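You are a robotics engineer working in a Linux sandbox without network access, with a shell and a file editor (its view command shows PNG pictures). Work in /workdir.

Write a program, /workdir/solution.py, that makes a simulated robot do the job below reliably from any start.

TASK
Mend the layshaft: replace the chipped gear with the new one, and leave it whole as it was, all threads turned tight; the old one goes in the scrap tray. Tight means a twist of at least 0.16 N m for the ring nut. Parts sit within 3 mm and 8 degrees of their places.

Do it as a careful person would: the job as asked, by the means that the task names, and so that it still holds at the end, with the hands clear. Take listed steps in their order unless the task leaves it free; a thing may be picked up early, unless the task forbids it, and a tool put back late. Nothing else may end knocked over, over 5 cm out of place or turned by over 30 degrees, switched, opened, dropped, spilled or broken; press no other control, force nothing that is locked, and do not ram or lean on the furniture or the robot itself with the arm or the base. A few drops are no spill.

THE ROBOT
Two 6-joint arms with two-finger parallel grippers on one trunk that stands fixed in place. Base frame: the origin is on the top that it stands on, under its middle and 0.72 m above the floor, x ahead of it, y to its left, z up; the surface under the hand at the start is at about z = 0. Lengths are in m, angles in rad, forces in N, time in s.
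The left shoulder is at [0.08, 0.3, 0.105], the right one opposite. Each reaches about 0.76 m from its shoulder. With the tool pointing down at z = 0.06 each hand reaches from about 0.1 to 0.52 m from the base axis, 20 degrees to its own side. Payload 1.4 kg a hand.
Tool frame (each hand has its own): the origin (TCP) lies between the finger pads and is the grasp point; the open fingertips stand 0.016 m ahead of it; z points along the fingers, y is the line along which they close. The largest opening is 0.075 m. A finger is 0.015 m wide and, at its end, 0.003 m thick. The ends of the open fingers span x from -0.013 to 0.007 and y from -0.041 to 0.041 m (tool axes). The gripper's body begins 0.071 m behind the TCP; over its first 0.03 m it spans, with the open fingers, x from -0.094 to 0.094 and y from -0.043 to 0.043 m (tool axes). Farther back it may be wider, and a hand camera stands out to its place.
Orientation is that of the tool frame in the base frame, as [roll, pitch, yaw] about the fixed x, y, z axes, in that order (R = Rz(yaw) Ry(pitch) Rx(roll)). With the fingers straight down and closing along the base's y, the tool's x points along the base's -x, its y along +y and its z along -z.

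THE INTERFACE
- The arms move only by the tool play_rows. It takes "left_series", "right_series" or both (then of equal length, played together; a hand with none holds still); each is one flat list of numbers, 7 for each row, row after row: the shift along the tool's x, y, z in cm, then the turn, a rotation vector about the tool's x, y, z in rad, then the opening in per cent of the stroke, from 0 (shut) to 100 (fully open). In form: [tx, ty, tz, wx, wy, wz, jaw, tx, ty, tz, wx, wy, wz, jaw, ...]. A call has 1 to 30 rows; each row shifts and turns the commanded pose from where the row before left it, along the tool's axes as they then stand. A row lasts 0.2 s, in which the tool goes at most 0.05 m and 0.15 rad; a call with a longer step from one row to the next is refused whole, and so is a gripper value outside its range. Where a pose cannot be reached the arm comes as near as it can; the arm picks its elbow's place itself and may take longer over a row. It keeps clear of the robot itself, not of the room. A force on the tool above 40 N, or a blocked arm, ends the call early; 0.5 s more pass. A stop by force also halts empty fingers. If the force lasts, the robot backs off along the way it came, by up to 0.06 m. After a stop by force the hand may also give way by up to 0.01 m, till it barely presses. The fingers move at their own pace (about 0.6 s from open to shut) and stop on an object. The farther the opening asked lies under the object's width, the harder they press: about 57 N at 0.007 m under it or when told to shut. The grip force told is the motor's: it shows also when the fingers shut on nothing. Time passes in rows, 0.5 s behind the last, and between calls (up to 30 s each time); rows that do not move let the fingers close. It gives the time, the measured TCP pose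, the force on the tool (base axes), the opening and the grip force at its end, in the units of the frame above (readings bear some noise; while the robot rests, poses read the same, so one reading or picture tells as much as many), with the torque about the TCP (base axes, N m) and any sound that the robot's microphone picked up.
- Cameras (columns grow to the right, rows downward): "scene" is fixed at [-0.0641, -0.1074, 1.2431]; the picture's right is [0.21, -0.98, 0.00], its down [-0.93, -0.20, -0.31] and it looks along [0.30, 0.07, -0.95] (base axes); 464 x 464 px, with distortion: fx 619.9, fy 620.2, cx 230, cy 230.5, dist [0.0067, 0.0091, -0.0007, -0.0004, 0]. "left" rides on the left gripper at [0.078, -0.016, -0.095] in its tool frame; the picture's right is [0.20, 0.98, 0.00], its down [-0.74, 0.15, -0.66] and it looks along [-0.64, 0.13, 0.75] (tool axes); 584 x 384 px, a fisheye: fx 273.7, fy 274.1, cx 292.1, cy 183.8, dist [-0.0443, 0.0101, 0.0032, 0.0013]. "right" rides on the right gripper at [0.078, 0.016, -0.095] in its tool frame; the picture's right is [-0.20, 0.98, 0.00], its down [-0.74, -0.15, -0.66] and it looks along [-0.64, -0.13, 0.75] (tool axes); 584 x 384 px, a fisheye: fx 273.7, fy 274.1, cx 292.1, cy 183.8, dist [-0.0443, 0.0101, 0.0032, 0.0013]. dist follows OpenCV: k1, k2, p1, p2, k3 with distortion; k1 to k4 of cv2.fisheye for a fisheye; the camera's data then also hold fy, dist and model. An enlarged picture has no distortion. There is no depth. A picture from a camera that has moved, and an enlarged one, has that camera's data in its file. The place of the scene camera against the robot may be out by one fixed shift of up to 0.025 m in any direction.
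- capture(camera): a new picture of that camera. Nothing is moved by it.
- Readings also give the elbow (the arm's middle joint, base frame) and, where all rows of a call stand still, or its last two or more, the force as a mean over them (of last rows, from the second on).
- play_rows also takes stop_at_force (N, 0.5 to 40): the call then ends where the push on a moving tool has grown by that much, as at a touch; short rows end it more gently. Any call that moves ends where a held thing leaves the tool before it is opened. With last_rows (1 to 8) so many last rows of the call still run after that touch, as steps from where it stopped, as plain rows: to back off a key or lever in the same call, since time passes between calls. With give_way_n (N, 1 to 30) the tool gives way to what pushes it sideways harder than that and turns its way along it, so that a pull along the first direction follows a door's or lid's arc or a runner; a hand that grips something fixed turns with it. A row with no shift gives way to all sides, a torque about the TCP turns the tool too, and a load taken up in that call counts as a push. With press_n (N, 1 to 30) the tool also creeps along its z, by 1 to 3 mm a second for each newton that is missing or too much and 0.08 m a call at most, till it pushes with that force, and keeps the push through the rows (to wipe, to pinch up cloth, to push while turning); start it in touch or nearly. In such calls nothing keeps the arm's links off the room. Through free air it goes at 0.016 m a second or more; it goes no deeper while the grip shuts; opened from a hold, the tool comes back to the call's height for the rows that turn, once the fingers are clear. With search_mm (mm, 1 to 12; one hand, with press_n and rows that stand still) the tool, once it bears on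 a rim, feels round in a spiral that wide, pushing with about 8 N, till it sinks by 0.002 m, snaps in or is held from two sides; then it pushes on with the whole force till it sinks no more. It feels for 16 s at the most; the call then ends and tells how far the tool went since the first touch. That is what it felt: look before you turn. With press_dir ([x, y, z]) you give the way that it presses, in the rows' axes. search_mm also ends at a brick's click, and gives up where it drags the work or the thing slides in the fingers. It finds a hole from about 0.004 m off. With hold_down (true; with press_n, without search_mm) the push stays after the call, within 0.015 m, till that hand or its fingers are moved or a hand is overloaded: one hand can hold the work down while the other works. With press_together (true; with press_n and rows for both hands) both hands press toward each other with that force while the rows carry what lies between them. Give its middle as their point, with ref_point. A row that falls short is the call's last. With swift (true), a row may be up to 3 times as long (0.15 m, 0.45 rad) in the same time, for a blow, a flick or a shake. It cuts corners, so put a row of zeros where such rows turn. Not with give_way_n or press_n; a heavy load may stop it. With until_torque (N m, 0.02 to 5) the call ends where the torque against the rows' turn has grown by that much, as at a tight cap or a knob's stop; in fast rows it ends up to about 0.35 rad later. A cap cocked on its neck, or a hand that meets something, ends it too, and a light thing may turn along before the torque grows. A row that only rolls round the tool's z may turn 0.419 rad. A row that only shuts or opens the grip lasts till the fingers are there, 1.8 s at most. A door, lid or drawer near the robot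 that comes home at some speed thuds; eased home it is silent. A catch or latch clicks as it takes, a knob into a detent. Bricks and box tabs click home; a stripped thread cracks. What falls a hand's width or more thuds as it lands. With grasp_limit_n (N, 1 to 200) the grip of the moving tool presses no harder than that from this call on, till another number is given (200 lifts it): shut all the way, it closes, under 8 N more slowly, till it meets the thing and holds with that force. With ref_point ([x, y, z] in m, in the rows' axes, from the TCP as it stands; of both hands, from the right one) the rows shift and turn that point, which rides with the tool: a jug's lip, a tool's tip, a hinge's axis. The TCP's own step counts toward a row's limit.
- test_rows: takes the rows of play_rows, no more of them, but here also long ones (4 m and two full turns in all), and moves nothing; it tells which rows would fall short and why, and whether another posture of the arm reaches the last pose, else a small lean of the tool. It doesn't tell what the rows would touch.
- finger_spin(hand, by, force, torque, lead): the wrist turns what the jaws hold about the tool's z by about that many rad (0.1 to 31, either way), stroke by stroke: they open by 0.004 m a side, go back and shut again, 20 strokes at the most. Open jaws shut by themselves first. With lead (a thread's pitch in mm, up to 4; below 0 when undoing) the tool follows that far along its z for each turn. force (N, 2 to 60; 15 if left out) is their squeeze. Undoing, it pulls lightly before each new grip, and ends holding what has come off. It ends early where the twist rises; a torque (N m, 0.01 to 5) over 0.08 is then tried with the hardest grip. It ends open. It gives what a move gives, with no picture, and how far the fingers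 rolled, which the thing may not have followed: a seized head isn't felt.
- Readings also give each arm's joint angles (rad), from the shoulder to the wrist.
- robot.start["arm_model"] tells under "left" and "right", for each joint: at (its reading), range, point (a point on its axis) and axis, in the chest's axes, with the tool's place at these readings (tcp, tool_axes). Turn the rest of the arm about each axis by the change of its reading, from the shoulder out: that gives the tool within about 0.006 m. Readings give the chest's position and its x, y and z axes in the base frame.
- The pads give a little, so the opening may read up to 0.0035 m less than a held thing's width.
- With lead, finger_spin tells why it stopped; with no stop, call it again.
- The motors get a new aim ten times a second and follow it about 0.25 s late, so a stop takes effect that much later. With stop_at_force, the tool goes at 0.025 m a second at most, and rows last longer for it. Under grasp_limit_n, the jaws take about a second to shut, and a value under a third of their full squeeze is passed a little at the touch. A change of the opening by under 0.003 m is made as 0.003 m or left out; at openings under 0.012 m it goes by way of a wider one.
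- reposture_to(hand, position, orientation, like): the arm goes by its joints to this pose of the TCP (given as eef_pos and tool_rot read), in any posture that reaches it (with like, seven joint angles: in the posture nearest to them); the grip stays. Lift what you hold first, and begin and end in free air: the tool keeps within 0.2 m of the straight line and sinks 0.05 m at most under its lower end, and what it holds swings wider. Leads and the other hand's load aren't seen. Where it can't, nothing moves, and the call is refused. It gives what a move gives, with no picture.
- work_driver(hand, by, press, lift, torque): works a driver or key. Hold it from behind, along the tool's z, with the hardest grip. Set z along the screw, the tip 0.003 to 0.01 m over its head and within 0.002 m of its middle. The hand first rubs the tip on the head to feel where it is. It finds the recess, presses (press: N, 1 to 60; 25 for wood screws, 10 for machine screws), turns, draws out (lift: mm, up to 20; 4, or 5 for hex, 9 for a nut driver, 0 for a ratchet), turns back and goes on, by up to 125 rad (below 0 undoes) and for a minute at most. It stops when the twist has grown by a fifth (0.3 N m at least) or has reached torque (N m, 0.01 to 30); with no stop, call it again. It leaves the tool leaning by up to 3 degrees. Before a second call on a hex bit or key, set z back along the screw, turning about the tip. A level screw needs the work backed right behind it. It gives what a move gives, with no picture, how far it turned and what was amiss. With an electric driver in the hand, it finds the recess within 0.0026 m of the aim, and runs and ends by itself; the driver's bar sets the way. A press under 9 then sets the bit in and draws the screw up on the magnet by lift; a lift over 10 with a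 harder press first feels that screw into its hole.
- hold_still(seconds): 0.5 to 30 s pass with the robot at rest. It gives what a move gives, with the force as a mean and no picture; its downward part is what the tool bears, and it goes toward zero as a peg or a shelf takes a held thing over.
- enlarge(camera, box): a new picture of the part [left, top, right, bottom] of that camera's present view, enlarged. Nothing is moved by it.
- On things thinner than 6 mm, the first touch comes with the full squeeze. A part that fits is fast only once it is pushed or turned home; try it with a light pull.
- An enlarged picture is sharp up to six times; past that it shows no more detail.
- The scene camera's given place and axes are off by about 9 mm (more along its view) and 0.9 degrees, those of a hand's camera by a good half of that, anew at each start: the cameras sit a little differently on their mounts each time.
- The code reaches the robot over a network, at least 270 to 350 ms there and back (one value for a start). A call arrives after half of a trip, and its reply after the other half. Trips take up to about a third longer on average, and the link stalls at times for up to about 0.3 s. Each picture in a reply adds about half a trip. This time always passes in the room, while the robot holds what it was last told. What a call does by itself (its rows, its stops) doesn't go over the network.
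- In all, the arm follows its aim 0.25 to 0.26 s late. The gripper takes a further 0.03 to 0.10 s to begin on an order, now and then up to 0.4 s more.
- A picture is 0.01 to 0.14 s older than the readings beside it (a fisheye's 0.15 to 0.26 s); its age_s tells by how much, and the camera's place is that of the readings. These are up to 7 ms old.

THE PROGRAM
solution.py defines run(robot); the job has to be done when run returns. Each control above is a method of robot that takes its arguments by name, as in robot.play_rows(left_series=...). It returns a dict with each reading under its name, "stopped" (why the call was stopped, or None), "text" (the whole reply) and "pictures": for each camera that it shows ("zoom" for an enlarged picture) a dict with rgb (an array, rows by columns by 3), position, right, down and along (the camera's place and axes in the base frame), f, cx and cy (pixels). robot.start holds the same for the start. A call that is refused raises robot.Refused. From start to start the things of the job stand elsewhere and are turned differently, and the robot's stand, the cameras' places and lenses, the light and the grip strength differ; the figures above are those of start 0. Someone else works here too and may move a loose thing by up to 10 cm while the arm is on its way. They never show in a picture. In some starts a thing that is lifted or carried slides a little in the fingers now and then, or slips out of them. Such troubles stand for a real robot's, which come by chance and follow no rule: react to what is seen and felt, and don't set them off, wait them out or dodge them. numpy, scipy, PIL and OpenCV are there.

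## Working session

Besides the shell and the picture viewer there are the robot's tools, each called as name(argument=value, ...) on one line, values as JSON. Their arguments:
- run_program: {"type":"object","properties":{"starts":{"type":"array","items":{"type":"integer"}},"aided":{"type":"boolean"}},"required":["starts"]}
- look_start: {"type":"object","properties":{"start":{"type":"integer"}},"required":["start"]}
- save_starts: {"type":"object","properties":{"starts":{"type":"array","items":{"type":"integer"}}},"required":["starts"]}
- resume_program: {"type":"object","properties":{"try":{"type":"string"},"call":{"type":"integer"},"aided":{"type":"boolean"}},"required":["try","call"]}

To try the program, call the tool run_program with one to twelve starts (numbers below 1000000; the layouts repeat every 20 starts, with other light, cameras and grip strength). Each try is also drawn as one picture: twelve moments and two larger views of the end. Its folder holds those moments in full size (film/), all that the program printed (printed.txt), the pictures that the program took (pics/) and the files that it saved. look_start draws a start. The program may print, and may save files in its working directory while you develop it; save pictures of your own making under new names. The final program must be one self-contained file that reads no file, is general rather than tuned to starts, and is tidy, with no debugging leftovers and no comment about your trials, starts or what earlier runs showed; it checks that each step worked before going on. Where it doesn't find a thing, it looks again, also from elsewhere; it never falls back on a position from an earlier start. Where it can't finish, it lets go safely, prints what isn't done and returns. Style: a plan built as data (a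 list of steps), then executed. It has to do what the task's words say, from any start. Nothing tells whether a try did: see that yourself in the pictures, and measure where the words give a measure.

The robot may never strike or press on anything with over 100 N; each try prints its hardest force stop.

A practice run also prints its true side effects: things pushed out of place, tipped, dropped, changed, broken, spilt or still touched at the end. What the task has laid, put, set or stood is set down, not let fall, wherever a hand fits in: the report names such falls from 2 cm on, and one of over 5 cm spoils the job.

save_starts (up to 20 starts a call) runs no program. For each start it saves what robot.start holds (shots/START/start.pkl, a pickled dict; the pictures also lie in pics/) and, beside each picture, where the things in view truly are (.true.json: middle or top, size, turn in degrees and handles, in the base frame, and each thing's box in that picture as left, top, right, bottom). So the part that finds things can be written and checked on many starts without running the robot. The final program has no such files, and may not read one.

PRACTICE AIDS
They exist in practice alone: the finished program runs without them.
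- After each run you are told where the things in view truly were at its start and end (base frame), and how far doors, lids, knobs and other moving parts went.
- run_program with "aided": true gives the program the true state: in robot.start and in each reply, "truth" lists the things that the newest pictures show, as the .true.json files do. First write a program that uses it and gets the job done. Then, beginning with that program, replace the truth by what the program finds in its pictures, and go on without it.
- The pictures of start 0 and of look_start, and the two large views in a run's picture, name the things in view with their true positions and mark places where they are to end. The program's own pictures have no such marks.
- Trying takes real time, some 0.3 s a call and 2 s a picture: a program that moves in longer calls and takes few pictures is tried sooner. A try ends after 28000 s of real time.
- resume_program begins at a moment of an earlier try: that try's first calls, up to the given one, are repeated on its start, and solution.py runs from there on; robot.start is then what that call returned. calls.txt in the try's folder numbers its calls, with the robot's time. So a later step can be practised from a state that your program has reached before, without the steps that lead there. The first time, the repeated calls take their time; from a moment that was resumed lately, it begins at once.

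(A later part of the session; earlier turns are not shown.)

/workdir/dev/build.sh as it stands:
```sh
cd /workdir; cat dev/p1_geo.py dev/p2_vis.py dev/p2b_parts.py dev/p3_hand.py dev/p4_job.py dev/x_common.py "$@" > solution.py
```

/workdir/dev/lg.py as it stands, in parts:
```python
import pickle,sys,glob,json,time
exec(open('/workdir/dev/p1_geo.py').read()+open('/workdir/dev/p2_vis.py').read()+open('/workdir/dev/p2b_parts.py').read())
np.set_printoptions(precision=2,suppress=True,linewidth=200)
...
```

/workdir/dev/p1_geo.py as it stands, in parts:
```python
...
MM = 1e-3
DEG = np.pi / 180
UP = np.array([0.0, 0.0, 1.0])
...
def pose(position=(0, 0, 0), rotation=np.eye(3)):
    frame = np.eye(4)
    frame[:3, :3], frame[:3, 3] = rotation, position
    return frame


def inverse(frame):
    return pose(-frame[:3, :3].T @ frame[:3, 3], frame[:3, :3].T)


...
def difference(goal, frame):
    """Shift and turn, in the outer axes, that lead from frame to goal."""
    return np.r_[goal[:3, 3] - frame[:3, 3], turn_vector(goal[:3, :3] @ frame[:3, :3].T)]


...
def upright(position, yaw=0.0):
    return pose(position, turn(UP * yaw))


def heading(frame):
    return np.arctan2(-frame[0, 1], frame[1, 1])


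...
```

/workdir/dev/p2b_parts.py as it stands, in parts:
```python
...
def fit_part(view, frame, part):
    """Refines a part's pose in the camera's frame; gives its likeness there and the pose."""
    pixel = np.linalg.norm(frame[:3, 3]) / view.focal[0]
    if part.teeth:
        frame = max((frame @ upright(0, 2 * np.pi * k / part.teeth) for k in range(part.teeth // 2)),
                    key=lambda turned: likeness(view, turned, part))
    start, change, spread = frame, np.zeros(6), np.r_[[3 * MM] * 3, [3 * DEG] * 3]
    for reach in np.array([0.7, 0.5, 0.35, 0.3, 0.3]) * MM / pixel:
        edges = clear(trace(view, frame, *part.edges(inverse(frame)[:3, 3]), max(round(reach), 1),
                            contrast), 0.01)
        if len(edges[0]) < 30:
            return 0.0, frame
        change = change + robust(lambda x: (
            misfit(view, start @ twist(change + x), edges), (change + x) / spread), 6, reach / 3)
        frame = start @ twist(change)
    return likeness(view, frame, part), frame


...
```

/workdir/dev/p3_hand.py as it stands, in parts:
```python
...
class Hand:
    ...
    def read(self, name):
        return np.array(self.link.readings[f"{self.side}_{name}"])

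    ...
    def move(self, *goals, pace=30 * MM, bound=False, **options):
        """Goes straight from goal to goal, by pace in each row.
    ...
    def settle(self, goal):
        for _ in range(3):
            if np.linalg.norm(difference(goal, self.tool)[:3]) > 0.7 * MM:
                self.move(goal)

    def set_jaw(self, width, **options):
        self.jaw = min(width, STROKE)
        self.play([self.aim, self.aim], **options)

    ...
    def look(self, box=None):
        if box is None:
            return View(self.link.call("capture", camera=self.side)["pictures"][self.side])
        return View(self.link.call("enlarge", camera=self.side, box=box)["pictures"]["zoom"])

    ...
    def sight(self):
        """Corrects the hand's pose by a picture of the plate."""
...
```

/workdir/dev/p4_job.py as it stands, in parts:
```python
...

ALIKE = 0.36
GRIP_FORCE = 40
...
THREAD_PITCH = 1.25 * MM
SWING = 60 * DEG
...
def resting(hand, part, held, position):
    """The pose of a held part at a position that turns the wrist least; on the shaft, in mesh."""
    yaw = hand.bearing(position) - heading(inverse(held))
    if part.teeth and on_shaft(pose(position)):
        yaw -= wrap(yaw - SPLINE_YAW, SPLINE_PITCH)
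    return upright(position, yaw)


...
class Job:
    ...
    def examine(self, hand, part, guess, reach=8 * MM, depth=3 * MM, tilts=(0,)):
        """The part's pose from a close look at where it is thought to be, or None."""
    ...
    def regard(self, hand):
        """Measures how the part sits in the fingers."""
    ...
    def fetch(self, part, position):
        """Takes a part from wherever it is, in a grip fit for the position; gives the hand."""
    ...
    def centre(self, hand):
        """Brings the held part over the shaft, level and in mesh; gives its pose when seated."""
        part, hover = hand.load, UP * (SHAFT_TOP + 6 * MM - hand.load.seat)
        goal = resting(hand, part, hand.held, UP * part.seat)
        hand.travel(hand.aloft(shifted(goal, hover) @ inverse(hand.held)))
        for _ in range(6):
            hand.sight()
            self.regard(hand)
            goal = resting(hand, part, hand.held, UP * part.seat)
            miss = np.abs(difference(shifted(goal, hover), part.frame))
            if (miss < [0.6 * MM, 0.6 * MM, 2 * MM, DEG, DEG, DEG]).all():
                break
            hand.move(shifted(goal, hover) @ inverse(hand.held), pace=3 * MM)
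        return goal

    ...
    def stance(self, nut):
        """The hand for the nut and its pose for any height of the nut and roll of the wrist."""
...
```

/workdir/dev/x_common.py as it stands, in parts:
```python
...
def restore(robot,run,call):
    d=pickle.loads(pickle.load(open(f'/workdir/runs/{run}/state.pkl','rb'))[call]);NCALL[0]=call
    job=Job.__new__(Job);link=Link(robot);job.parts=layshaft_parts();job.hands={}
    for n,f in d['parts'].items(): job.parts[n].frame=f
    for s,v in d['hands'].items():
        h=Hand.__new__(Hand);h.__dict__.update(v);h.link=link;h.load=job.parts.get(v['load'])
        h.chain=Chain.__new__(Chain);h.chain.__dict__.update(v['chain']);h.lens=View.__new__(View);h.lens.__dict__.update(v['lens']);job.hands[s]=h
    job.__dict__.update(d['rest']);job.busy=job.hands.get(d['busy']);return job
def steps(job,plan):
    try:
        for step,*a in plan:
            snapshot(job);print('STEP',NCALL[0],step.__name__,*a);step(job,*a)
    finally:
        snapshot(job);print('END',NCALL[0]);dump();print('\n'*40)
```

```bash
cd /workdir
grep -v '^$' runs/012_start3/printed.txt | cut -c1-200 | awk '/STEP .* survey right/,/STEP .* survey left/' | grep -v survey.l ; grep -v '^$' runs/012_start3/printed.txt | cut -c1-200 | awk '/STEP .* scrap/,/STEP .* mount spacer/'
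```

```text
STEP 0 survey right
   1 steps/survey/set_jaw r p [ 397.29 -298.    113.41] yaw -0 ln 1 lag [0. 0. 0. 0. 0. 0.] F [-0.1 -1.   0.6] Mz -0.02 w 75.1 0.1  
   2 survey/travel r p [ 251.72 -155.49  185.17] yaw 55 ln 18 lag [ 1.05 -0.43 -0.39 -0.11 -0.21 -0.16] F [3.1 1.6 2.6] Mz 0.08 w 75.1 0.1  
    #0 plate 111 [-33.3  -42.75   0.86   2.58  -5.6    0.76]
   4 steps/survey r p [  0.6   -1.5  161.86] yaw 52 ln 20 lag [-0.48  1.52  0.17 -0.11  0.45  0.12] F [-5.  -7.1 -4.9] Mz 0.05 w 75.1 0.0  
    #1 plate 99 [ 3.92 13.19 -9.89  1.02  0.69 -0.11]
   6 steps/survey r p [  1.39   1.8  155.3 ] yaw 2 ln 26 lag [-1.46 -1.84 -0.34  0.26 -0.28 -0.19] F [-3.9 -9.1 -5.3] Mz 0.03 w 75.1 0.0  
    #2 plate 103 [ 1.32 -1.97  2.23 -0.13  0.36  0.18]
   8 steps/survey r p [ -1.73  -2.08 141.58] yaw 27 ln 18 lag [1.77 2.03 0.42 0.07 0.08 0.39] F [1.7 4.1 3.1] Mz -0.02 w 75.1 0.0  
    #3 plate 117 [-1.48  1.66 -3.56 -0.06 -0.45  0.14]
   10 steps/survey r p [  2.02   1.54 142.11] yaw 77 ln 18 lag [-1.99 -1.5  -0.1  -0.15  0.02  0.23] F [-7.1 -7.7 -4.8] Mz -0.06 w 75.1 0.1  
    #4 plate 117 [-1.92 -0.47 -1.24  0.71  0.23  0.39]
   12 steps/survey r p [ -0.53   0.06 154.27] yaw 102 ln 28 lag [ 0.55 -0.14  0.69  0.3   0.12 -0.05] F [-3.7 -2.8 -3.7] Mz -0.03 w 75.1 0.1  
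    #5 plate 106 [-1.98 -0.09  2.98 -0.57 -0.24 -0.53]
   14 steps/survey r p [  0.14   0.14 139.38] yaw 53 ln 17 lag [-0.15  0.08 -1.33 -0.72  0.08 -0.56] F [-4.8 -6.8 -3.2] Mz 0.03 w 75.1 0.0  
    #6 plate 122 [ 3.53 -0.1  -1.72  0.13  0.12  0.03]
    mount [-2.35  1.15  7.42  0.19 -0.55  0.11] 0.89
    calib 0.62 [ 0.42  0.02 -1.24 -4.19  1.22 -0.68] [ 0.44  0.47 -0.07] [-339.56  -50.06   -0.06]
    #7 plate 121 [ 0.39  0.1   0.36  0.02  0.08 -0.08]
STEP 291 scrap chipped gear
   292 park/travel l p [ 77.74 248.1  114.57] yaw -2 ln 3 lag [ 0.91 -1.17 -2.09 -0.06 -0.23 -0.17] F [-0.6 -0.3  0.3] Mz 0.01 w 74.8 0.1  
   293 lookouts/travel r p [  -9.19 -258.23  149.47] yaw 19 ln 8 lag [-0.78  0.28  0.53  0.2   0.13 -0.42] F [3.4 0.4 2.1] Mz 0.01 w 75.1 0.1  
    #48 tray (array([  25.23, -289.99]), 90)
   295 fetch/travel r p [  1.5    0.73 138.82] yaw 51 ln 16 lag [-1.03 -0.05 -0.82 -0.23 -0.29  0.65] F [2.5 3.8 3.3] Mz -0.06 w 75.1 0.2  
    #49 plate 126 [-0.84  0.55 -0.45 -0.17 -0.22 -0.3 ]
    #50 chipped gear 0.54 [-0.22  0.25 67.85] tilt [-0.16 -0.03] yaw -150.0 in tool [20.7   0.85 83.53] true [ 0.  0. 68.] -90.0 0
   298 fetch/settle r p [  1.27  -0.31 138.26] yaw 51 ln 16 lag [-0.73  0.9   0.2   0.15  0.01  0.29] F [1.9 2.1 1.2] Mz -0.06 w 65.0 0.2  
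   299 fetch/settle r p [  0.83   0.58 137.94] yaw 51 ln 16 lag [-0.3   0.02  0.53  0.15  0.01  0.18] F [-1.8 -2.6 -3.2] Mz 0.01 w 65.0 0.1  
   300 scrap/fetch r p [-0.25  0.46 85.13] yaw 52 ln 16 lag [ 0.74  0.13  0.36  0.27 -0.02 -0.34] F [4.3 5.4 2.3] Mz -0.04 w 65.0 0.1  
   301 scrap/fetch r p [ 1.24  1.47 71.82] yaw 52 ln 16 lag [-0.7  -0.78 -0.3  -0.11  0.15 -0.25] F [6.1 7.4 1.8] Mz -0.04 w 65.0 0.0  
   302 fetch/settle r p [-0.07 -0.16 70.68] yaw 52 ln 16 lag [ 0.57  0.8   0.83  0.07  0.   -0.25] F [4.8 6.1 1.5] Mz 0.0 w 65.0 0.1  
   303 fetch/settle r p [ 0.61  0.59 71.8 ] yaw 51 ln 16 lag [-0.04  0.07 -0.28 -0.11  0.14  0.16] F [ 0.  -1.8 -2. ] Mz 0.03 w 65.0 0.2  
   304 scrap/fetch/set_jaw r p [ 1.26  2.85 74.23] yaw 51 ln 17 lag [-0.64 -2.09 -2.68 -0.42  0.4   0.05] F [3.  4.7 4.2] Mz 0.03 w 50.2 32.7  
   305 fetch/slide r p [  0.46   0.41 116.4 ] yaw 51 ln 16 lag [ 0.11  0.27 -0.01 -0.11  0.14  0.16] F [3.8 5.2 0.1] Mz 0.05 w 50.2 32.8 stopped in row 17 (right hand): the force on the tool changed b
   306 fetch/slide r p [ -0.57   1.26 119.45] yaw 51 ln 16 lag [ 1.11 -0.61 -0.55 -0.12 -0.05  0.6 ] F [-3.2 -3.1 -2.9] Mz -0.03 w 50.2 32.6  
   307 fetch/slide r p [  0.51   1.12 145.26] yaw 51 ln 16 lag [ 0.05 -0.45 -0.9  -0.2   0.03  0.66] F [-7.2 -8.6 -8. ] Mz -0.07 w 50.2 32.7  
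    #51 chipped gear 0.64 [ -0.54  -0.05 139.38] tilt [0.04 0.01] yaw -90.8 in tool [ 3.15  0.07 21.21] true [ -1.   0. 140.] -91.0 0
   309 lookouts/travel r p [ -11.26 -296.98  148.41] yaw 11 ln 8 lag [-2.71 -0.72  1.59 -0.14  0.16 -0.05] F [-2.5  0.8 -1.6] Mz -0.07 w 50.2 32.9  
    #52 tray (array([  25.36, -291.14]), 90)
   311 set_down/travel r p [  24.09 -290.83   53.63] yaw 11 ln 16 lag [ 2.67 -0.06 -1.78 -0.01 -0.53 -0.35] F [-0.7  0.9  0.6] Mz -0.02 w 50.2 32.7  
    #53 chipped gear 0.51 [  22.45 -291.1    47.76] tilt [0.55 0.01] yaw -70.4 in tool [ 3.18  0.04 21.2 ] true [  17. -292.   47.] -130.0 1
   313 scrap/set_down r p [  26.37 -290.53   31.06] yaw 11 ln 16 lag [ 0.47 -0.31  0.79 -0.09 -0.33 -0.3 ] F [-0.3  1.   1.3] Mz 0.01 w 50.2 32.2  
   314 scrap/set_down r p [  26.94 -290.75   21.92] yaw 11 ln 16 lag [-0.18 -0.01 -0.07 -0.02  0.08  0.12] F [-3.9 -0.6 -1.6] Mz -0.03 w 50.2 32.7 stopped in row 8 (right hand): the force on the tool 
   315 set_down/release/set_jaw r p [  28.12 -290.53   22.62] yaw 11 ln 17 lag [-1.26 -0.22 -0.75 -0.08  0.42  0.12] F [-1.3  0.3  0.6] Mz 0.01 w 61.2 0.1  
   316 set_down/release r p [  28.73 -290.09   50.84] yaw 11 ln 17 lag [-1.85 -0.64  1.04 -0.11  0.53  0.07] F [-0.1  0.5 -3. ] Mz -0.02 w 61.2 0.2  
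   317 set_down/release/set_jaw r p [  29.3  -290.3    50.91] yaw 11 ln 17 lag [-2.39 -0.43  0.99 -0.13  0.64  0.12] F [ 0.9  1.6 -2.1] Mz -0.04 w 75.1 0.0  
    #54 chipped gear 0.62 [  25.51 -291.28   16.02] tilt [-0.28  0.51] yaw -10.8 in tool [13.81 -0.32 48.27] true [  20. -291.   16.] -130.0 0
STEP 318 mount new gear
   319 lookouts/travel r p [  -4.44 -145.76  151.22] yaw 37 ln 8 lag [ 0.21 -0.55 -1.22 -0.03  0.16 -0.03] F [-4.8 -3.2 -2.9] Mz -0.02 w 75.1 0.0  
    #56 new gear 0.94 [  -1.79 -129.39   10.99] tilt [-0.21  0.34] yaw 63.8 in tool [  8.1   11.73 156.48] true [  -4. -129.   12.] -116.0 0
   322 park/travel r p [  80.35 -348.83  117.94] yaw 0 ln 5 lag [ 2.13  1.21 -2.56  0.09 -0.05  0.47] F [-4.2 -0.2  0.4] Mz -0.01 w 75.1 0.1  
   323 fetch/travel l p [   0.18 -129.05   44.74] yaw -36 ln 4 lag [-1.64 -0.44 -1.32 -0.03  0.54 -0.29] F [ 2.  -3.9  1.7] Mz 0.07 w 74.8 0.0  
    #57 new gear 0.93 [  -4.34 -129.27   12.77] tilt [-0.3   0.13] yaw -175.7 in tool [ 5.99 -3.02 47.58] true [  -4. -129.   12.] -116.0 0
   325 fetch/settle l p [  -5.38 -127.96   41.57] yaw -36 ln 3 lag [ 1.09 -1.36  3.15 -0.26 -0.44  0.1 ] F [-1.   1.1 -2.5] Mz 0.01 w 64.7 0.1  
   326 fetch/settle l p [  -3.96 -130.17   46.28] yaw -36 ln 4 lag [-0.22  0.74 -1.55  0.15 -0.02  0.15] F [ 5.9 -7.9  1.8] Mz -0.04 w 64.7 0.0  
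   327 fetch/settle l p [  -5.07 -129.22   44.29] yaw -36 ln 4 lag [ 0.81 -0.17  0.43 -0.02 -0.28  0.16] F [ 5.3 -7.   1.4] Mz -0.02 w 64.7 0.1  
   328 mount/fetch l p [  -4.73 -129.26   28.92] yaw -36 ln 4 lag [ 0.5  -0.08  0.26 -0.19 -0.22 -0.25] F [ 5.7 -8.1  0.3] Mz -0.07 w 64.7 0.0  
   329 mount/fetch l p [  -3.97 -130.35   16.37] yaw -36 ln 4 lag [-0.18  0.9  -1.17  0.23  0.07 -0.25] F [ 5.2 -6.1  1.2] Mz 0.01 w 64.7 0.2  
   330 fetch/settle l p [  -3.73 -129.76   14.96] yaw -36 ln 4 lag [-0.37  0.29  0.24  0.29  0.27 -0.03] F [ 6.6 -8.5  2.8] Mz 0.05 w 64.7 0.6  
   331 mount/fetch/set_jaw l p [  -3.52 -130.8    16.19] yaw -36 ln 4 lag [-0.61  1.29 -1.    0.43  0.17  0.15] F [ 1.1 -2.5  1.7] Mz 0.03 w 50.2 33.4  
   332 mount/fetch l p [  -2.99 -131.41   39.57] yaw -36 ln 5 lag [-1.11  1.86  0.63  0.56  0.28  0.27] F [-5.   7.9 -2.7] Mz 0.03 w 50.2 33.3  
    #58 new gear 0.88 [  -4.83 -129.92   36.21] tilt [-0.32  0.1 ] yaw -116.3 in tool [ 2.62  0.12 19.17] true [  -2. -129.   36.] -116.0 0
   334 centre/travel l p [  1.13  -2.65 138.57] yaw -70 ln 4 lag [-0.31  0.45 -0.58 -0.23  0.39 -0.24] F [ 4.6 -4.7  1.8] Mz 0.01 w 50.2 33.2  
    #59 plate 134 [ 1.73  1.71 -0.58 -0.13  0.26 -0.11]
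    #60 new gear 0.76 [  1.54   1.03 134.57] tilt [ 0.09 -0.2 ] yaw -90.0 in tool [ 2.63  0.09 19.19] true [  1.   0. 135.] -150.0 1
   337 mount/centre l p [  0.13  -0.54 135.47] yaw -70 ln 4 lag [ 0.51 -1.59 -0.11 -0.45 -0.32  0.16] F [ 4.9 -5.1  0.7] Mz 0.03 w 50.2 32.9  
    #61 plate 131 [-0.27 -0.45  0.34  0.21 -0.11  0.23]
    #62 new gear 0.76 [ -0.41   1.84 132.28] tilt [ 0.2  -0.65] yaw -29.9 in tool [ 2.62  0.1  19.21] true [ -1.   1. 133.] -150.0 1
   340 mount/centre l p [  0.    -1.96 135.62] yaw -70 ln 4 lag [ 0.71 -0.31 -0.22  0.09 -0.06 -0.04] F [-2.3  3.3 -4.2] Mz 0.0 w 50.2 32.4  
    #63 plate 130 [ 0.88  1.03 -0.2  -0.21  0.16 -0.19]
    #64 new gear 0.75 [ -0.36   0.79 132.16] tilt [0.18 0.2 ] yaw 29.9 in tool [ 2.62  0.11 19.19] true [ -2.   0. 133.] -150.0 0
   343 mount/centre l p [  1.35  -3.13 136.39] yaw -70 ln 5 lag [-0.61  0.8  -1.    0.29  0.05  0.14] F [ 3.1 -1.7  0.7] Mz 0.0 w 50.2 32.7  
    #65 plate 126 [-0.13  0.08  0.05 -0.12 -0.   -0.09]
    #66 new gear 0.74 [  0.4   -1.1  133.19] tilt [-0.06  0.45] yaw 149.8 in tool [ 2.62  0.11 19.19] true [ -1.  -2. 134.] -150.0 0
   346 mount/centre l p [ -0.2   -2.48 135.05] yaw -70 ln 4 lag [ 0.89  0.22  0.33  0.04 -0.1   0.05] F [ 1.9 -0.2 -0.6] Mz -0.07 w 50.2 32.6  
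    #67 plate 129 [-0.08 -0.27  0.08 -0.02 -0.01  0.12]
    #68 new gear 0.76 [ -0.83  -0.47 131.73] tilt [0.12 0.1 ] yaw 150.1 in tool [ 2.59  0.11 19.23] true [ -2.  -1. 132.] -150.0 0
   349 mount/centre l p [  0.82  -2.63 135.84] yaw -70 ln 5 lag [-0.11  0.34 -0.41  0.23  0.   -0.18] F [-3.1  3.1 -4.2] Mz -0.02 w 50.2 33.0  
    #69 plate 129 [-0.91 -1.16  0.15  0.19 -0.06 -0.04]
    #70 new gear 0.76 [ -0.74  -1.24 132.4 ] tilt [-0.06  0.03] yaw -149.9 in tool [ 2.61  0.1  19.21] true [ -2.  -2. 133.] -150.0 0
   352 mount/centre l p [  0.5   -2.57 135.36] yaw -70 ln 4 lag [ 0.22  0.34  0.04 -0.06  0.01  0.15] F [-0.7  2.1 -1.1] Mz 0.05 w 50.2 32.2  
   353 mount/slide l p [ 1.58 -1.6  70.61] yaw -70 ln 4 lag [-0.78 -0.62 -1.21 -0.1   0.3   0.02] F [ 4.7 -5.5  5.7] Mz 0.04 w 50.2 32.8  
   354 mount/release/set_jaw l p [ 0.77 -0.48 69.15] yaw -70 ln 4 lag [ 0.01 -1.69  0.25 -0.26  0.22  0.02] F [ 2.1 -1.9  2. ] Mz 0.04 w 61.2 0.0  
   355 mount/release l p [  1.68  -1.31 138.09] yaw -70 ln 5 lag [-0.83 -0.92 -0.09 -0.01  0.47  0.13] F [-4.6  5.4 -3.8] Mz -0.02 w 61.2 0.1  
   356 mount/release/set_jaw l p [  1.51   0.16 138.65] yaw -70 ln 4 lag [-0.72 -2.37 -0.66 -0.14  0.27 -0.04] F [-3.6  4.3 -2.4] Mz 0.04 w 75.1 0.1  
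    #71 plate 172 [ 0.17 -0.09  0.06 -0.15  0.02 -0.27]
    #72 new gear 0.78 [ 0.75  0.43 66.93] tilt [0.14 0.38] yaw -150.1 in tool [ 6.61 -0.23 87.64] true [ 0.  0. 68.] -150.0 0
STEP 358 mount spacer
```

```bash
cd /workdir && grep -E "STEP|ring nut|slide" runs/012_start3/printed.txt | cut -c1-170
```

```text
STEP 0 survey right
STEP 16 survey left
STEP 33 unscrew ring nut
    #17 ring nut 0.40 [ -0.07   0.08 113.8 ] tilt [ 0.16 -1.42] yaw 90.0 in tool [-3.17 -0.31 39.15] true [  0.    0.  113.5] -90.0 0
    #19 ring nut 0.42 [ -0.19  -0.23 114.93] tilt [-0.17 -1.11] yaw -0.1 in tool [ 1.24 -1.31 17.46] true [  0.    0.  115.5] -93.0 0
    #21 ring nut 0.45 [ -0.22  -0.12 116.22] tilt [ 0.13 -1.1 ] yaw 0.1 in tool [ 0.58 -1.92 18.01] true [  0.    0.  116.5] -96.0 0
    #23 ring nut 0.42 [ -0.18   0.52 118.23] tilt [ 0.38 -1.3 ] yaw -0.1 in tool [-0.46 -0.31 16.83] true [  0.    0.  117.5] -99.0 0
    #25 ring nut 0.40 [ -0.19   0.42 119.41] tilt [ 0.1  -1.22] yaw -0.0 in tool [ 1.3  -1.64 18.88] true [  0.    0.  118.5] -103.0 0
    #27 ring nut 0.40 [ -0.29   0.53 120.7 ] tilt [ 0.39 -1.13] yaw 0.0 in tool [ 1.44 -1.26 18.32] true [  0.    0.  120.5] -106.0 0
    #29 ring nut 0.37 [ -0.19   0.5  121.74] tilt [ 0.6  -1.37] yaw -0.0 in tool [ 2.92 -1.41 19.23] true [  0.    0.  121.5] -108.0 0
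    #30 ring nut 0.46 [  0.47   1.08 134.86] tilt [ 0.2  -0.14] yaw 120.0 in tool [ 0.91  0.03 18.09] true [  0.   -1.  135.5] 11.0 1
STEP 227 set_aside ring nut
    #31 ring nut 0.53 [-60.97 170.54  45.32] tilt [-0.07 -0.77] yaw 82.4 in tool [ 0.57  0.19 18.51] true [-63.  169.   45.5] -26.0 1
    #32 ring nut 0.54 [-60.94 169.9   14.18] tilt [ 1.1  -1.23] yaw 82.0 in tool [ 4.55  0.36 47.77] true [-61.  168.   14.5] -26.0 0
STEP 235 set_aside bearing
   243 fetch/slide l p [  1.51  -1.49 139.73] yaw -44 ln 5 lag [-1.23  1.2   0.41  0.52  0.45 -0.08] F [-4.7  4.9 -4.4] Mz 0.0 w 33.9 32.6  
STEP 252 set_aside small gear
   262 fetch/slide l p [  1.28  -2.03 142.04] yaw -44 ln 5 lag [-1.05  1.72 -0.49  0.58  0.29 -0.03] F [-1.8  1.4 -2.5] Mz -0.01 w 42.0 32.8  
STEP 271 set_aside spacer
   282 fetch/slide l p [  1.16  -2.3  140.98] yaw -44 ln 5 lag [-0.82  1.97 -0.5   0.65  0.66  0.09] F [-4.2  3.9 -3.2] Mz 0.02 w 29.0 33.2  
STEP 291 scrap chipped gear
   305 fetch/slide r p [  0.46   0.41 116.4 ] yaw 51 ln 16 lag [ 0.11  0.27 -0.01 -0.11  0.14  0.16] F [3.8 5.2 0.1] Mz 0.05 w 50.2 32.8 stopped in row 17 (right hand): t
   306 fetch/slide r p [ -0.57   1.26 119.45] yaw 51 ln 16 lag [ 1.11 -0.61 -0.55 -0.12 -0.05  0.6 ] F [-3.2 -3.1 -2.9] Mz -0.03 w 50.2 32.6  
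   307 fetch/slide r p [  0.51   1.12 145.26] yaw 51 ln 16 lag [ 0.05 -0.45 -0.9  -0.2   0.03  0.66] F [-7.2 -8.6 -8. ] Mz -0.07 w 50.2 32.7  
STEP 318 mount new gear
   353 mount/slide l p [ 1.58 -1.6  70.61] yaw -70 ln 4 lag [-0.78 -0.62 -1.21 -0.1   0.3   0.02] F [ 4.7 -5.5  5.7] Mz 0.04 w 50.2 32.8  
STEP 358 mount spacer
   383 mount/slide l p [-0.64 -1.22 82.36] yaw -45 ln 5 lag [ 0.9   0.92 -1.85  0.17  0.21  0.23] F [ 3.8 -3.7  6.4] Mz 0.02 w 29.0 33.1  
STEP 388 mount small gear
   419 mount/slide l p [ 0.07  0.92 91.96] yaw -43 ln 4 lag [-0.27 -0.88 -1.83  0.05 -0.03 -0.33] F [ 4.6 -4.6  5.6] Mz 0.0 w 42.0 33.0  
STEP 424 mount bearing
   449 mount/slide l p [ -0.22  -0.98 104.14] yaw -44 ln 4 lag [ 0.99  0.42 -2.59 -0.14 -0.36  0.11] F [ 4.  -3.1  8.6] Mz 0.0 w 33.9 33.1  
```

```bash
cd /workdir && python3 - <<'EOF'
s=open('/workdir/dev/p2b_parts.py').read()
s=s.replace('''    start, change, spread = frame, np.zeros(6), np.r_[[3 * MM] * 3, [3 * DEG] * 3]
''','''    start, change = frame, np.zeros(6)
    spread = np.r_[[3 * MM] * 3, 3 * DEG, 3 * DEG, (3 if part.teeth else 0.01) * DEG]
''')
open('/workdir/dev/p2b_parts.py','w').write(s)
s=open('/workdir/dev/p3_hand.py').read()
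s=s.replace('''        for _ in range(3):
            if np.linalg.norm(difference(goal, self.tool)[:3]) > 0.7 * MM:
                self.move(goal)
''','''        """Takes out what lag is left, where it is more than the joints' friction explains."""
        for _ in range(2):
            if np.linalg.norm(difference(goal, self.tool)[:3]) > 2 * MM:
                self.move(goal)
''')
open('/workdir/dev/p3_hand.py','w').write(s)
s=open('/workdir/dev/p4_job.py').read()
s=s.replace('ALIKE = 0.36','ALIKE = 0.3')
s=s.replace('''        for _ in range(6):
            hand.sight()
            self.regard(hand)''','''        for _ in range(4):
            hand.sight()
            self.regard(hand)''').replace('[0.6 * MM, 0.6 * MM, 2 * MM, DEG, DEG, DEG]','[MM, MM, 2.5 * MM, DEG, DEG, 2 * DEG]')
open('/workdir/dev/p4_job.py','w').write(s)
EOF
cat > dev/x5.py <<'EOF'
def tr(h):
    h.look([280,170,300,190])
    print('      TRUE',[(t['centre'],t['yaw'],t['tilt']) for t in h.link.readings['truth'] if t['name'] in('ring nut','splined shaft')])
def run(robot):
    job=restore(robot,'012_start3',454)
    def start(job):
        nut=job.parts['ring nut']
        hand=job.fetch(nut,UP*nut.seat)
        goal=job.centre(hand)
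    def thread(job):
        nut=job.parts['ring nut'];hand=job.busy
        goal=resting(hand,nut,hand.held,UP*nut.seat);g=inverse(hand.held)
        def at(z,roll): return upright(UP*z,heading(goal)+roll)@g
        hand.move(*[at(.131,r) for r in np.linspace(0,SWING,9)])
        hand.sight();job.regard(hand)
        hand.move(at(.129,SWING))
        hand.move(at(.115,SWING),pace=1.5*MM,bound=True,stop_at_force=9);tr(hand)
        hand.sight();job.regard(hand)
        z=nut.frame[2,3]
        swing=np.linspace(SWING,-SWING,17);fall=THREAD_PITCH*(swing-SWING)/(2*np.pi)
        hand.move(*map(at,z-2*MM+fall,swing),bound=True);tr(hand)
        hand.move(at(z+4*MM,-SWING),pace=2*MM,bound=True);tr(hand)
        hand.move(at(z,-SWING),pace=2*MM,bound=True)
        hand.load=None
        _,grip=job.stance(nut)
        for k in range(4):
            hand.set_jaw(nut.diameter+10*MM)
            hand.move(*(grip(z,r) for r in swing[::-1]))
            hand.sight();f=job.examine(hand,nut,pose(UP*z),5*MM)
            hand.settle(grip(z,SWING))
            hand.set_jaw(0,grasp_limit_n=25)
            hand.move(*map(grip,z-1*MM+fall,swing),bound=True,until_torque=0.25);tr(hand)
            z+=fall[-1]
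        nut.frame=pose(UP*z)
    steps(job,[(start,),(thread,)])
EOF
sh dev/build.sh dev/x5.py
```

```text
(no output)
```

resume_program(try="012_start3", call=454, aided=true)

```text
start 3: the program ran to its end; ended at 980 s after 69 calls; force stops 0; side effects: ls nut is still touched; picture: runs/013_start3/film.png
truly, at the start (base frame, m): large gear middle [0.32, 0.05, 0.052], turned -90.0 degrees; new gear middle [0.316, -0.079, 0.018], turned -116.0 degrees; small gear middle [0.32, 0.05, 0.096], turned -90.0 degrees; bronze spacer middle [0.32, 0.05, 0.063], turned -90.0 degrees; shaft bearing middle [0.32, 0.05, 0.108], turned -90.0 degrees; ring nut middle [0.32, 0.05, 0.119], turned -90.0 degrees; chipped gear middle [0.32, 0.05, 0.074], turned -90.0 degrees; scrap tray top [0.34, -0.24, 0.016], turned -90.0 degrees; scrap tray middle [0.34, -0.24, 0.026], turned -90.0 degrees; gearbox board middle [0.325, 0.05, 0.01], turned -90.0 degrees; splined shaft middle [0.32, 0.05, 0.069], turned -90.0 degrees; leaflet middle [0.58, 0.05, 0.133], turned -90.0 degrees; mudguard middle [0.503, -0.598, 0.069], turned -90.0 degrees; old engine middle [0.336, -0.706, 0.132], turned -90.0 degrees; polish pot middle [0.656, -0.645, 0.015], turned -90.0 degrees
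truly, at the end (base frame, m): large gear middle [0.32, 0.05, 0.052], turned -90.0 degrees; new gear middle [0.32, 0.05, 0.074], turned -150.0 degrees; small gear middle [0.319, 0.05, 0.096], turned -90.0 degrees; bronze spacer middle [0.32, 0.05, 0.063], turned -90.0 degrees; shaft bearing middle [0.32, 0.05, 0.108], turned -91.0 degrees; ring nut middle [0.32, 0.05, 0.125], turned 137.0 degrees; chipped gear middle [0.339, -0.241, 0.022], turned -130.0 degrees; scrap tray top [0.34, -0.24, 0.016], turned -90.0 degrees; splined shaft middle [0.32, 0.05, 0.069], turned -90.0 degrees; gearbox board middle [0.325, 0.05, 0.01], turned -90.0 degrees; scrap tray middle [0.34, -0.24, 0.026], turned -90.0 degrees; leaflet middle [0.58, 0.05, 0.133], turned -90.0 degrees; mudguard middle [0.503, -0.598, 0.069], turned -90.0 degrees; old engine middle [0.336, -0.706, 0.132], turned -90.0 degrees; polish pot middle [0.656, -0.645, 0.015], turned -90.0 degrees
 2 lag [-1.03 -0.15 -1.85  0.15  0.33 -0.4 ] F [-4.7  3.7 -2.6] Mz 0.0 w 37.7 0.0  
   500 steps/thread/set_jaw l p [  1.5   -0.56 129.66] yaw 16 ln 2 lag [-1.31  0.51 -2.17  0.28  0.3  -0.39] F [-4.6  3.6 -0.3] Mz 0.05 w 26.7 21.6  
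   502 steps/thread l p [  0.22  -3.16 128.69] yaw -103 ln 3 lag [-0.2   2.84 -2.61  0.77  0.18 -0.89] F [ 4.2 -4.4  5.2] Mz 0.03 w 26.7 21.7  
      TRUE [([0.32, 0.05, 0.126], 16.0, 0), ([0.32, 0.05, 0.069], -90.0, 0)]
   504 steps/thread/set_jaw l p [  0.37  -3.33 128.92] yaw -103 ln 3 lag [-0.33  3.   -2.84  0.82  0.21 -0.89] F [ 0.1 -0.8  0. ] Mz -0.02 w 37.7 0.1  
   506 steps/thread l p [ -1.23   2.41 125.23] yaw 15 ln 2 lag [ 1.24 -2.23  1.84 -0.56 -0.32  0.92] F [ 5.3 -4.3  2.6] Mz -0.05 w 37.7 0.1  
    #19 plate 163 [-0.29 -0.07  0.19 -0.07  0.08 -0.05]
    #20 ring nut 0.49 [ -0.32  -0.36 120.93] tilt [1.25 0.35] yaw 0.0 in tool [-0.49 -2.8  20.35] true [  0.    0.  120.5] 16.0 0
   509 thread/settle l p [ -0.48   0.07 127.59] yaw 16 ln 2 lag [ 0.57 -0.03 -0.52 -0.04 -0.06 -0.17] F [ 3.5 -3.   1.6] Mz -0.03 w 37.7 0.1  
   510 steps/thread/set_jaw l p [  1.97   0.13 128.28] yaw 16 ln 2 lag [-1.83 -0.19 -1.2   0.35  0.14 -0.51] F [ 2.8 -4.8  2.7] Mz 0.03 w 27.0 21.2  
   512 steps/thread l p [  0.78  -2.39 127.81] yaw -104 ln 3 lag [-0.74  2.08 -2.15  0.73  0.24 -0.67] F [ 3.7 -5.8  6.5] Mz 0.08 w 27.0 21.9  
      TRUE [([0.32, 0.05, 0.125], -104.0, 0), ([0.32, 0.05, 0.069], -90.0, 0)]
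   514 steps/thread/set_jaw l p [  0.78  -2.39 127.81] yaw -104 ln 3 lag [-0.74  2.08 -2.15  0.73  0.24 -0.67] F [ 0.4 -1.3  1.2] Mz 0.01 w 38.0 0.0  
   516 steps/thread l p [ -0.6    2.32 124.11] yaw 15 ln 2 lag [ 0.63 -2.04  2.55 -0.9  -0.27  0.68] F [ 5.7 -4.4  2.3] Mz -0.05 w 38.0 0.0  
    #22 plate 162 [-0.16  0.06  0.43 -0.04  0.01  0.  ]
    #23 ring nut 0.48 [ -0.03  -0.11 120.13] tilt [ 0.98 -0.34] yaw -0.0 in tool [ 0.05 -2.61 20.34] true [  0.    0.  119.5] -104.0 0
   519 thread/settle l p [ -0.16   1.63 126.81] yaw 16 ln 2 lag [ 0.2  -1.56 -0.15 -0.12 -0.2  -0.17] F [-0.2  0.  -2.1] Mz -0.03 w 38.0 0.1  
   520 steps/thread/set_jaw l p [  1.18  -0.62 127.29] yaw 16 ln 2 lag [-1.    0.58 -0.63  0.3   0.29 -0.46] F [-2.8  2.5 -0.4] Mz -0.01 w 26.7 21.5  
   522 steps/thread l p [  0.5   -2.22 126.61] yaw -103 ln 3 lag [-0.57  1.91 -1.37  0.73 -0.18 -1.12] F [ 5.8 -5.6  1.9] Mz 0.04 w 26.7 21.5  
      TRUE [([0.32, 0.05, 0.125], 137.0, 0), ([0.32, 0.05, 0.069], -90.0, 0)]
END 523
```

```bash
cd /workdir && grep -v '^$' runs/013_start3/printed.txt | cut -c1-200 | awk '/STEP .* thread/,/END/' | head -32
```

```text
STEP 468 thread
   469 steps/thread l p [  0.07  -2.02 132.31] yaw 15 ln 4 lag [-1.03  1.59  0.7   0.33 -0.51  0.62] F [ 2.5 -2.9  1.7] Mz -0.04 w 26.7 32.5  
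    #6 plate 154 [ 0.74  0.98 -0.21 -0.36 -0.02 -0.13]
    #7 ring nut 0.51 [  1.95  -1.42 129.59] tilt [0.44 0.5 ] yaw 119.3 in tool [-0.93  0.15 18.36] true [  1.   -2.  130.5] 11.0 0
   472 steps/thread l p [ -0.53   0.55 131.26] yaw 16 ln 5 lag [-0.3  -0.82 -0.24 -0.16 -0.05 -0.08] F [ 4.2 -3.5  1.5] Mz -0.05 w 26.7 32.7  
   473 steps/thread l p [ -2.26   0.82 127.7 ] yaw 16 ln 5 lag [ 1.5  -1.18 -0.03  0.15  0.22 -0.02] F [ 0.9 -0.1  1.5] Mz 0.0 w 26.7 33.4 stopped in row 7 (left hand): the force on the tool changed b
      TRUE [([0.319, 0.052, 0.132], 12.0, 1), ([0.32, 0.05, 0.069], -90.0, 0)]
    #9 plate 150 [ 1.18  1.01  0.13 -0.01 -0.05  0.29]
    #10 ring nut 0.51 [ -0.23   2.63 125.7 ] tilt [-0.45 -0.35] yaw 120.4 in tool [-0.85  0.15 18.27] true [ -1.    2.  126.5] 12.0 1
   478 steps/thread l p [  1.16   0.29 123.76] yaw -104 ln 5 lag [-0.86  0.62  1.54 -0.12  0.53 -0.87] F [ 6.5 -5.9  2.2] Mz 0.07 w 27.0 33.1  
      TRUE [([0.32, 0.05, 0.127], -108.0, 0), ([0.32, 0.05, 0.069], -90.0, 0)]
   480 steps/thread l p [  0.71   0.56 125.5 ] yaw -104 ln 4 lag [-0.58  0.41  6.21 -0.37 -0.06 -0.85] F [ -5.8   7.9 -19.5] Mz 0.02 w 26.7 32.7  
      TRUE [([0.32, 0.05, 0.127], -108.0, 0), ([0.32, 0.05, 0.069], -90.0, 0)]
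   482 steps/thread l p [  1.03   0.2  124.5 ] yaw -104 ln 4 lag [-0.85  0.73  3.21 -0.19  0.09 -0.86] F [ 8.3 -7.1  0.3] Mz 0.03 w 26.7 32.8  
   483 steps/thread/set_jaw l p [  1.99   0.19 124.87] yaw -103 ln 5 lag [-1.79  0.71  2.84 -0.11  0.17 -0.97] F [-0.8  1.7 -2.4] Mz 0.03 w 37.7 0.0  
   485 steps/thread l p [ -3.3    1.45 129.8 ] yaw 15 ln 2 lag [ 3.37 -1.36 -1.89 -0.26 -0.1   0.86] F [ 0.8 -0.8 -0.5] Mz -0.05 w 37.7 0.0  
    #13 plate 165 [-0.93 -1.66 -0.57  0.14  0.07 -0.21]
    #14 ring nut 0.48 [ -0.08  -0.07 121.3 ] tilt [ 1.1  -0.85] yaw -0.0 in tool [-3.77 -0.97 24.06] true [  0.    0.  121.5] -108.0 0
   488 thread/settle l p [  0.4    0.88 128.84] yaw 15 ln 2 lag [-0.25 -0.86 -0.93  0.03  0.15  0.15] F [-3.5  1.8 -1.8] Mz -0.07 w 37.7 0.1  
   489 steps/thread/set_jaw l p [  0.53  -0.17 128.89] yaw 16 ln 2 lag [-0.39  0.13 -0.98  0.25  0.13 -0.25] F [ 3.7 -4.1  2.9] Mz -0.01 w 26.7 20.8  
   491 steps/thread l p [  0.63  -2.12 128.6 ] yaw -104 ln 3 lag [-0.58  1.8  -2.1   0.76  0.27 -0.74] F [-3.8  4.7 -2.6] Mz 0.08 w 26.7 20.4  
      TRUE [([0.32, 0.05, 0.126], 134.0, 0), ([0.32, 0.05, 0.069], -90.0, 0)]
   493 steps/thread/set_jaw l p [  0.62  -1.66 128.77] yaw -104 ln 2 lag [-0.63  1.46 -2.27  0.37  0.03 -0.52] F [-3.9  3.4 -3.1] Mz 0.03 w 37.7 0.0  
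   495 steps/thread l p [ -1.61   0.33 125.75] yaw 15 ln 2 lag [ 1.69 -0.18  1.74 -0.48 -0.1   0.66] F [ 4.2 -4.6  2.9] Mz -0.07 w 37.7 0.2  
    #16 plate 165 [ 0.12  0.11 -0.23  0.01 -0.04 -0.02]
    #17 ring nut 0.49 [ -0.07  -0.31 120.93] tilt [0.67 0.1 ] yaw 0.0 in tool [-0.93 -1.09 20.67] true [  0.    0.  120.5] 134.0 0
   498 thread/settle l p [  0.91   2.03 125.95] yaw 16 ln 2 lag [-0.78 -1.94  1.54 -0.2   0.09 -0.11] F [ 0.9 -2.2 -0.2] Mz -0.04 w 37.7 0.0  
   499 thread/settle l p [  1.22   0.14 129.34] yaw 16 ln 2 lag [-1.03 -0.15 -1.85  0.15  0.33 -0.4 ] F [-4.7  3.7 -2.6] Mz 0.0 w 37.7 0.0  
   500 steps/thread/set_jaw l p [  1.5   -0.56 129.66] yaw 16 ln 2 lag [-1.31  0.51 -2.17  0.28  0.3  -0.39] F [-4.6  3.6 -0.3] Mz 0.05 w 26.7 21.6  
   502 steps/thread l p [  0.22  -3.16 128.69] yaw -103 ln 3 lag [-0.2   2.84 -2.61  0.77  0.18 -0.89] F [ 4.2 -4.4  5.2] Mz 0.03 w 26.7 21.7  
      TRUE [([0.32, 0.05, 0.126], 16.0, 0), ([0.32, 0.05, 0.069], -90.0, 0)]
   504 steps/thread/set_jaw l p [  0.37  -3.33 128.92] yaw -103 ln 3 lag [-0.33  3.   -2.84  0.82  0.21 -0.89] F [ 0.1 -0.8  0. ] Mz -0.02 w 37.7 0.1  
```

```bash
cd /workdir && cat > dev/x6.py <<'EOF'
def tr(h):
    h.look([280,170,300,190])
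    print('      TRUE',[(t['centre'],t['yaw'],t['tilt']) for t in h.link.readings['truth'] if t['name'] in('ring nut','splined shaft','shaft bearing')])
def run(robot):
    job=restore(robot,'013_start3',523)
    def thread(job):
        nut=job.parts['ring nut'];hand,grip=job.stance(nut)
        swing=np.linspace(SWING,-SWING,17);fall=THREAD_PITCH*(swing-SWING)/(2*np.pi)
        z=nut.frame[2,3]
        for k in range(13):
            hand.set_jaw(nut.diameter+10*MM)
            hand.move(*(grip(z,r) for r in swing[::-1]))
            if k%3==0: hand.sight();f=job.examine(hand,nut,pose(UP*z),5*MM);z=max(f[2,3],nut.seat)
            hand.settle(grip(z,SWING))
            hand.set_jaw(0,grasp_limit_n=25)
            st=hand.move(*map(grip,z+fall,swing),bound=True,until_torque=0.25);tr(hand)
            z=max(z+fall[-1],nut.seat)
            if st: print(st);break
        hand.set_jaw(nut.diameter+10*MM)
        hand.move(*(grip(z,r) for r in swing[::-1]))
        nut.frame=pose(UP*z)
    def curve(job):
        nut=job.parts['ring nut'];hand,grip=job.stance(nut);z=nut.seat
        for rep in range(2):
            hand.sight();hand.settle(grip(z,SWING))
            hand.set_jaw(0,grasp_limit_n=200)
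            for r in np.arange(54,-61,-6):
                hand.move(grip(z,r*DEG),bound=True);tr(hand)
                if hand.link.readings.get('sound'): return
            hand.set_jaw(nut.diameter+10*MM)
            hand.move(*(grip(z,r) for r in np.linspace(-SWING,SWING,17)))
    steps(job,[(thread,),(curve,)])
EOF
sh dev/build.sh dev/x6.py; sed -i "s/print('\\\\n'\*40)/print('.\\\\n'*1500)/" dev/x_common.py; tail -3 dev/x_common.py; sh dev/build.sh dev/x6.py
```

```text
            snapshot(job);print('STEP',NCALL[0],step.__name__,*a);step(job,*a)
    finally:
        snapshot(job);print('END',NCALL[0]);dump();print('.\n'*1500)
```

resume_program(try="013_start3", call=523, aided=true)

```text
start 3: the program ran to its end; ended at 1363 s after 206 calls; force stops 0; side effects: ls nut is still touched; picture: runs/014_start3/film.png
truly, at the start (base frame, m): large gear middle [0.32, 0.05, 0.052], turned -90.0 degrees; new gear middle [0.316, -0.079, 0.018], turned -116.0 degrees; small gear middle [0.32, 0.05, 0.096], turned -90.0 degrees; bronze spacer middle [0.32, 0.05, 0.063], turned -90.0 degrees; shaft bearing middle [0.32, 0.05, 0.108], turned -90.0 degrees; ring nut middle [0.32, 0.05, 0.119], turned -90.0 degrees; chipped gear middle [0.32, 0.05, 0.074], turned -90.0 degrees; scrap tray top [0.34, -0.24, 0.016], turned -90.0 degrees; scrap tray middle [0.34, -0.24, 0.026], turned -90.0 degrees; gearbox board middle [0.325, 0.05, 0.01], turned -90.0 degrees; splined shaft middle [0.32, 0.05, 0.069], turned -90.0 degrees; leaflet middle [0.58, 0.05, 0.133], turned -90.0 degrees; mudguard middle [0.503, -0.598, 0.069], turned -90.0 degrees; old engine middle [0.336, -0.706, 0.132], turned -90.0 degrees; polish pot middle [0.656,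 -0.645, 0.015], turned -90.0 degrees
truly, at the end (base frame, m): large gear middle [0.319, 0.051, 0.052], turned -90.0 degrees; new gear middle [0.319, 0.051, 0.074], turned -150.0 degrees; small gear middle [0.319, 0.051, 0.096], turned -91.0 degrees; shaft bearing middle [0.319, 0.051, 0.108], turned -144.0 degrees; ring nut middle [0.319, 0.051, 0.119], turned -33.0 degrees; chipped gear middle [0.339, -0.241, 0.022], turned -130.0 degrees; scrap tray top [0.34, -0.24, 0.016], turned -90.0 degrees; splined shaft middle [0.319, 0.051, 0.069], turned -90.0 degrees; gearbox board middle [0.325, 0.05, 0.01], turned -90.0 degrees; scrap tray middle [0.34, -0.24, 0.026], turned -90.0 degrees; leaflet middle [0.58, 0.05, 0.133], turned -90.0 degrees; mudguard middle [0.503, -0.598, 0.069], turned -90.0 degrees; old engine middle [0.336, -0.706, 0.132], turned -90.0 degrees; polish pot middle [0.656, -0.645, 0.015], turned -90.0 degrees

.
.
.
.
.
.
.
.
.
.
.
.
.
.
.
.
.
.
.
.
.
.
.
.
.
.
.
.
.
.
.
.
.
.
.
.
.
.
.
.
.
.
.
.
.
.
.
.
.
.
.
.
.
.
.
.
.
.
.
.
.
.
.
.
.
.
.
.
.
.
.
.
.
.
.
.
.
.
.
.
.
.
.
.
.
.
.
.
.
.
.
.
.
.
.
.
.
.
.
.
.
.
.
.
.
.
.
.
.
.
.
.
.
.
.
.
.
.
.
.
.
.
.
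.
.
.
.
.
.
.
.
.
.
.
.
.
.
.
.
.
.
.
.
.
.
.
.
.
.
.
.
.
.
.
.
.
.
.
.
.
.
.
.
.
.
.
.
.
.
.
.
.
.
.
.
.
.
.
.
.
.
.
.
.
.
.
.
.
.
.
.
.
.
.
.
.
.
.
.
.
.
.
.
.
.
.
.
.
.
.
.
.
.
.
.
.
.
.
.
.
.
.
.
.
.
.
.
.
.
.
.
.
.
.
.
.
.
.
.
.
.
.
.
.
.
.
.
.
.
.
.
.
.
.
.
.
.
.
.
.
.
.
.
.
.
.
.
.
.
.
.
.
.
.
.
.
.
.
.
.
.
.
.
.
.
.
.
.
.
.
.
.
.
.
.
.
.
.
.
.
.
.
.
.
.
.
.
.
.
.
.
.
.
.
.
.
.
.
.
.
.
.
.
.
.
.
.
.
.
.
.
.
.
.
.
.
.
.
.
.
.
.
.
.
.
.
.
.
.
.
.
.
.
.
.
.
.
.
.
.
.
.
.
.
.
.
.
.
.
.
.
.
.
.
.
.
.
.
.
.
.
.
.
.
.
.
.
.
.
.
.
.
.
.
.
.
.
.
.
.
.
.
.
.
.
.
.
.
.
.
.
.
.
.
.
.
.
.
.
.
.
.
.
.
.
.
.
.
.
.
.
.
.
.
.
.
.
.
.
.
.
.
.
.
.
.
.
.
.
.
.
.
.
.
.
.
.
.
.
.
.
.
.
.
.
.
.
.
.
.
.
.
.
.
.
.
.
.
.
.
.
.
.
.
.
.
.
.
.
.
.
.
.
.
.
.
.
.
.
.
.
.
.
.
.
.
.
.
.
.
.
.
.
.
.
.
.
.
.
.
.
.
.
.
.
.
.
.
.
.
.
.
.
.
.
.
.
.
.
.
.
.
.
.
.
.
.
.
.
.
.
.
.
.
.
.
.
.
.
.
.
.
.
.
.
.
.
.
.
.
.
.
.
.
.
.
.
.
.
.
.
.
.
.
.
.
.
.
.
.
.
.
.
.
.
.
.
.
.
.
.
.
.
.
.
.
.
.
.
.
.
.
.
.
.
.
.
.
.
.
.
.
.
.
.
.
.
.
.
.
.
.
.
.
.
.
.
.
.
.
.
.
.
.
.
.
.
.
.
.
.
.
.
.
.
.
.
.
.
.
.
.
.
.
.
.
.
.
.
.
.
.
.
.
.
.
.
.
.
.
.
.
.
.
.
.
.
.
.
.
.
.
.
.
.
.
.
.
.
.
.
.
.
.
.
.
.
.
.
.
.
.
.
.
.
.
.
.
.
.
.
.
.
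.
.
.
.
.
.
.
.
.
.
.
.
.
.
.
.
.
.
.
.
.
.
.
.
.
.
.
.
.
.
.
.
.
.
.
.
.
.
.
.
.
.
.
.
.
.
.
.
.
.
.
.
.
.
.
.
.
.
.
.
.
.
.
.
.
.
.
.
.
.
.
.
.
.
.
.
.
.
.
.
.
.
.
.
.
.
.
.
.
.
.
.
.
.
.
.
.
.
.
.
.
.
.
.
.
.
.
.
.
.
.
.
.
.
.
.
.
.
.
.
.
.
.
.
.
.
.
.
.
.
.
.
.
.
.
.
.
.
.
.
.
.
.
.
.
.
.
.
.
.
.
.
.
.
.
.
.
.
.
.
.
.
.
.
.
.
.
.
.
.
.
.
.
.
.
.
.
.
.
.
.
.
.
.
.
.
.
.
.
.
.
.
.
.
.
.
.
.
.
.
.
.
.
.
.
.
.
.
.
.
.
.
.
.
.
.
.
.
.
.
.
.
.
.
.
.
.
.
.
.
.
.
.
.
.
.
.
.
.
.
.
.
.
.
.
.
.
.
.
.
.
.
.
.
.
.
.
.
.
.
.
.
.
.
.
.
.
.
.
.
.
.
.
.
.
.
.
.
.
.
.
.
.
.
.
.
.
.
.
.
.
.
.
.
.
.
.
.
.
.
.
.
.
.
.
.
.
.
.
.
.
.
.
.
.
.
.
.
.
.
.
.
.
.
.
.
.
.
.
.
.
.
.
.
.
.
.
.
.
.
.
.
.
.
.
.
.
.
.
.
.
.
.
.
.
.
.
.
.
.
.
.
.
.
.
.
.
.
.
.
.
.
.
.
.
.
.
.
.
.
.
.
.
.
.
.
.
.
.
.
.
.
.
.
.
.
.
.
.
.
.
.
.
.
.
.
.
.
.
.
.
.
.
.
.
.
.
.
.
.
.
.
.
.
.
.
.
.
.
.
.
.
.
.
.
.
.
.
.
.
.
.
.
.
.
.
.
.
.
.
.
.
.
.
.
.
.
.
.
.
.
.
.
.
.
.
.
.
.
.
.
.
.
.
.
.
.
.
.
.
.
.
.
.
.
.
.
.
.
.
.
.
.
.
.
.
.
.
.
.
.
.
.
.
.
.
.
.
.
.
.
.
.
.
.
.
.
.
.
.
.
.
.
.
.
.
```

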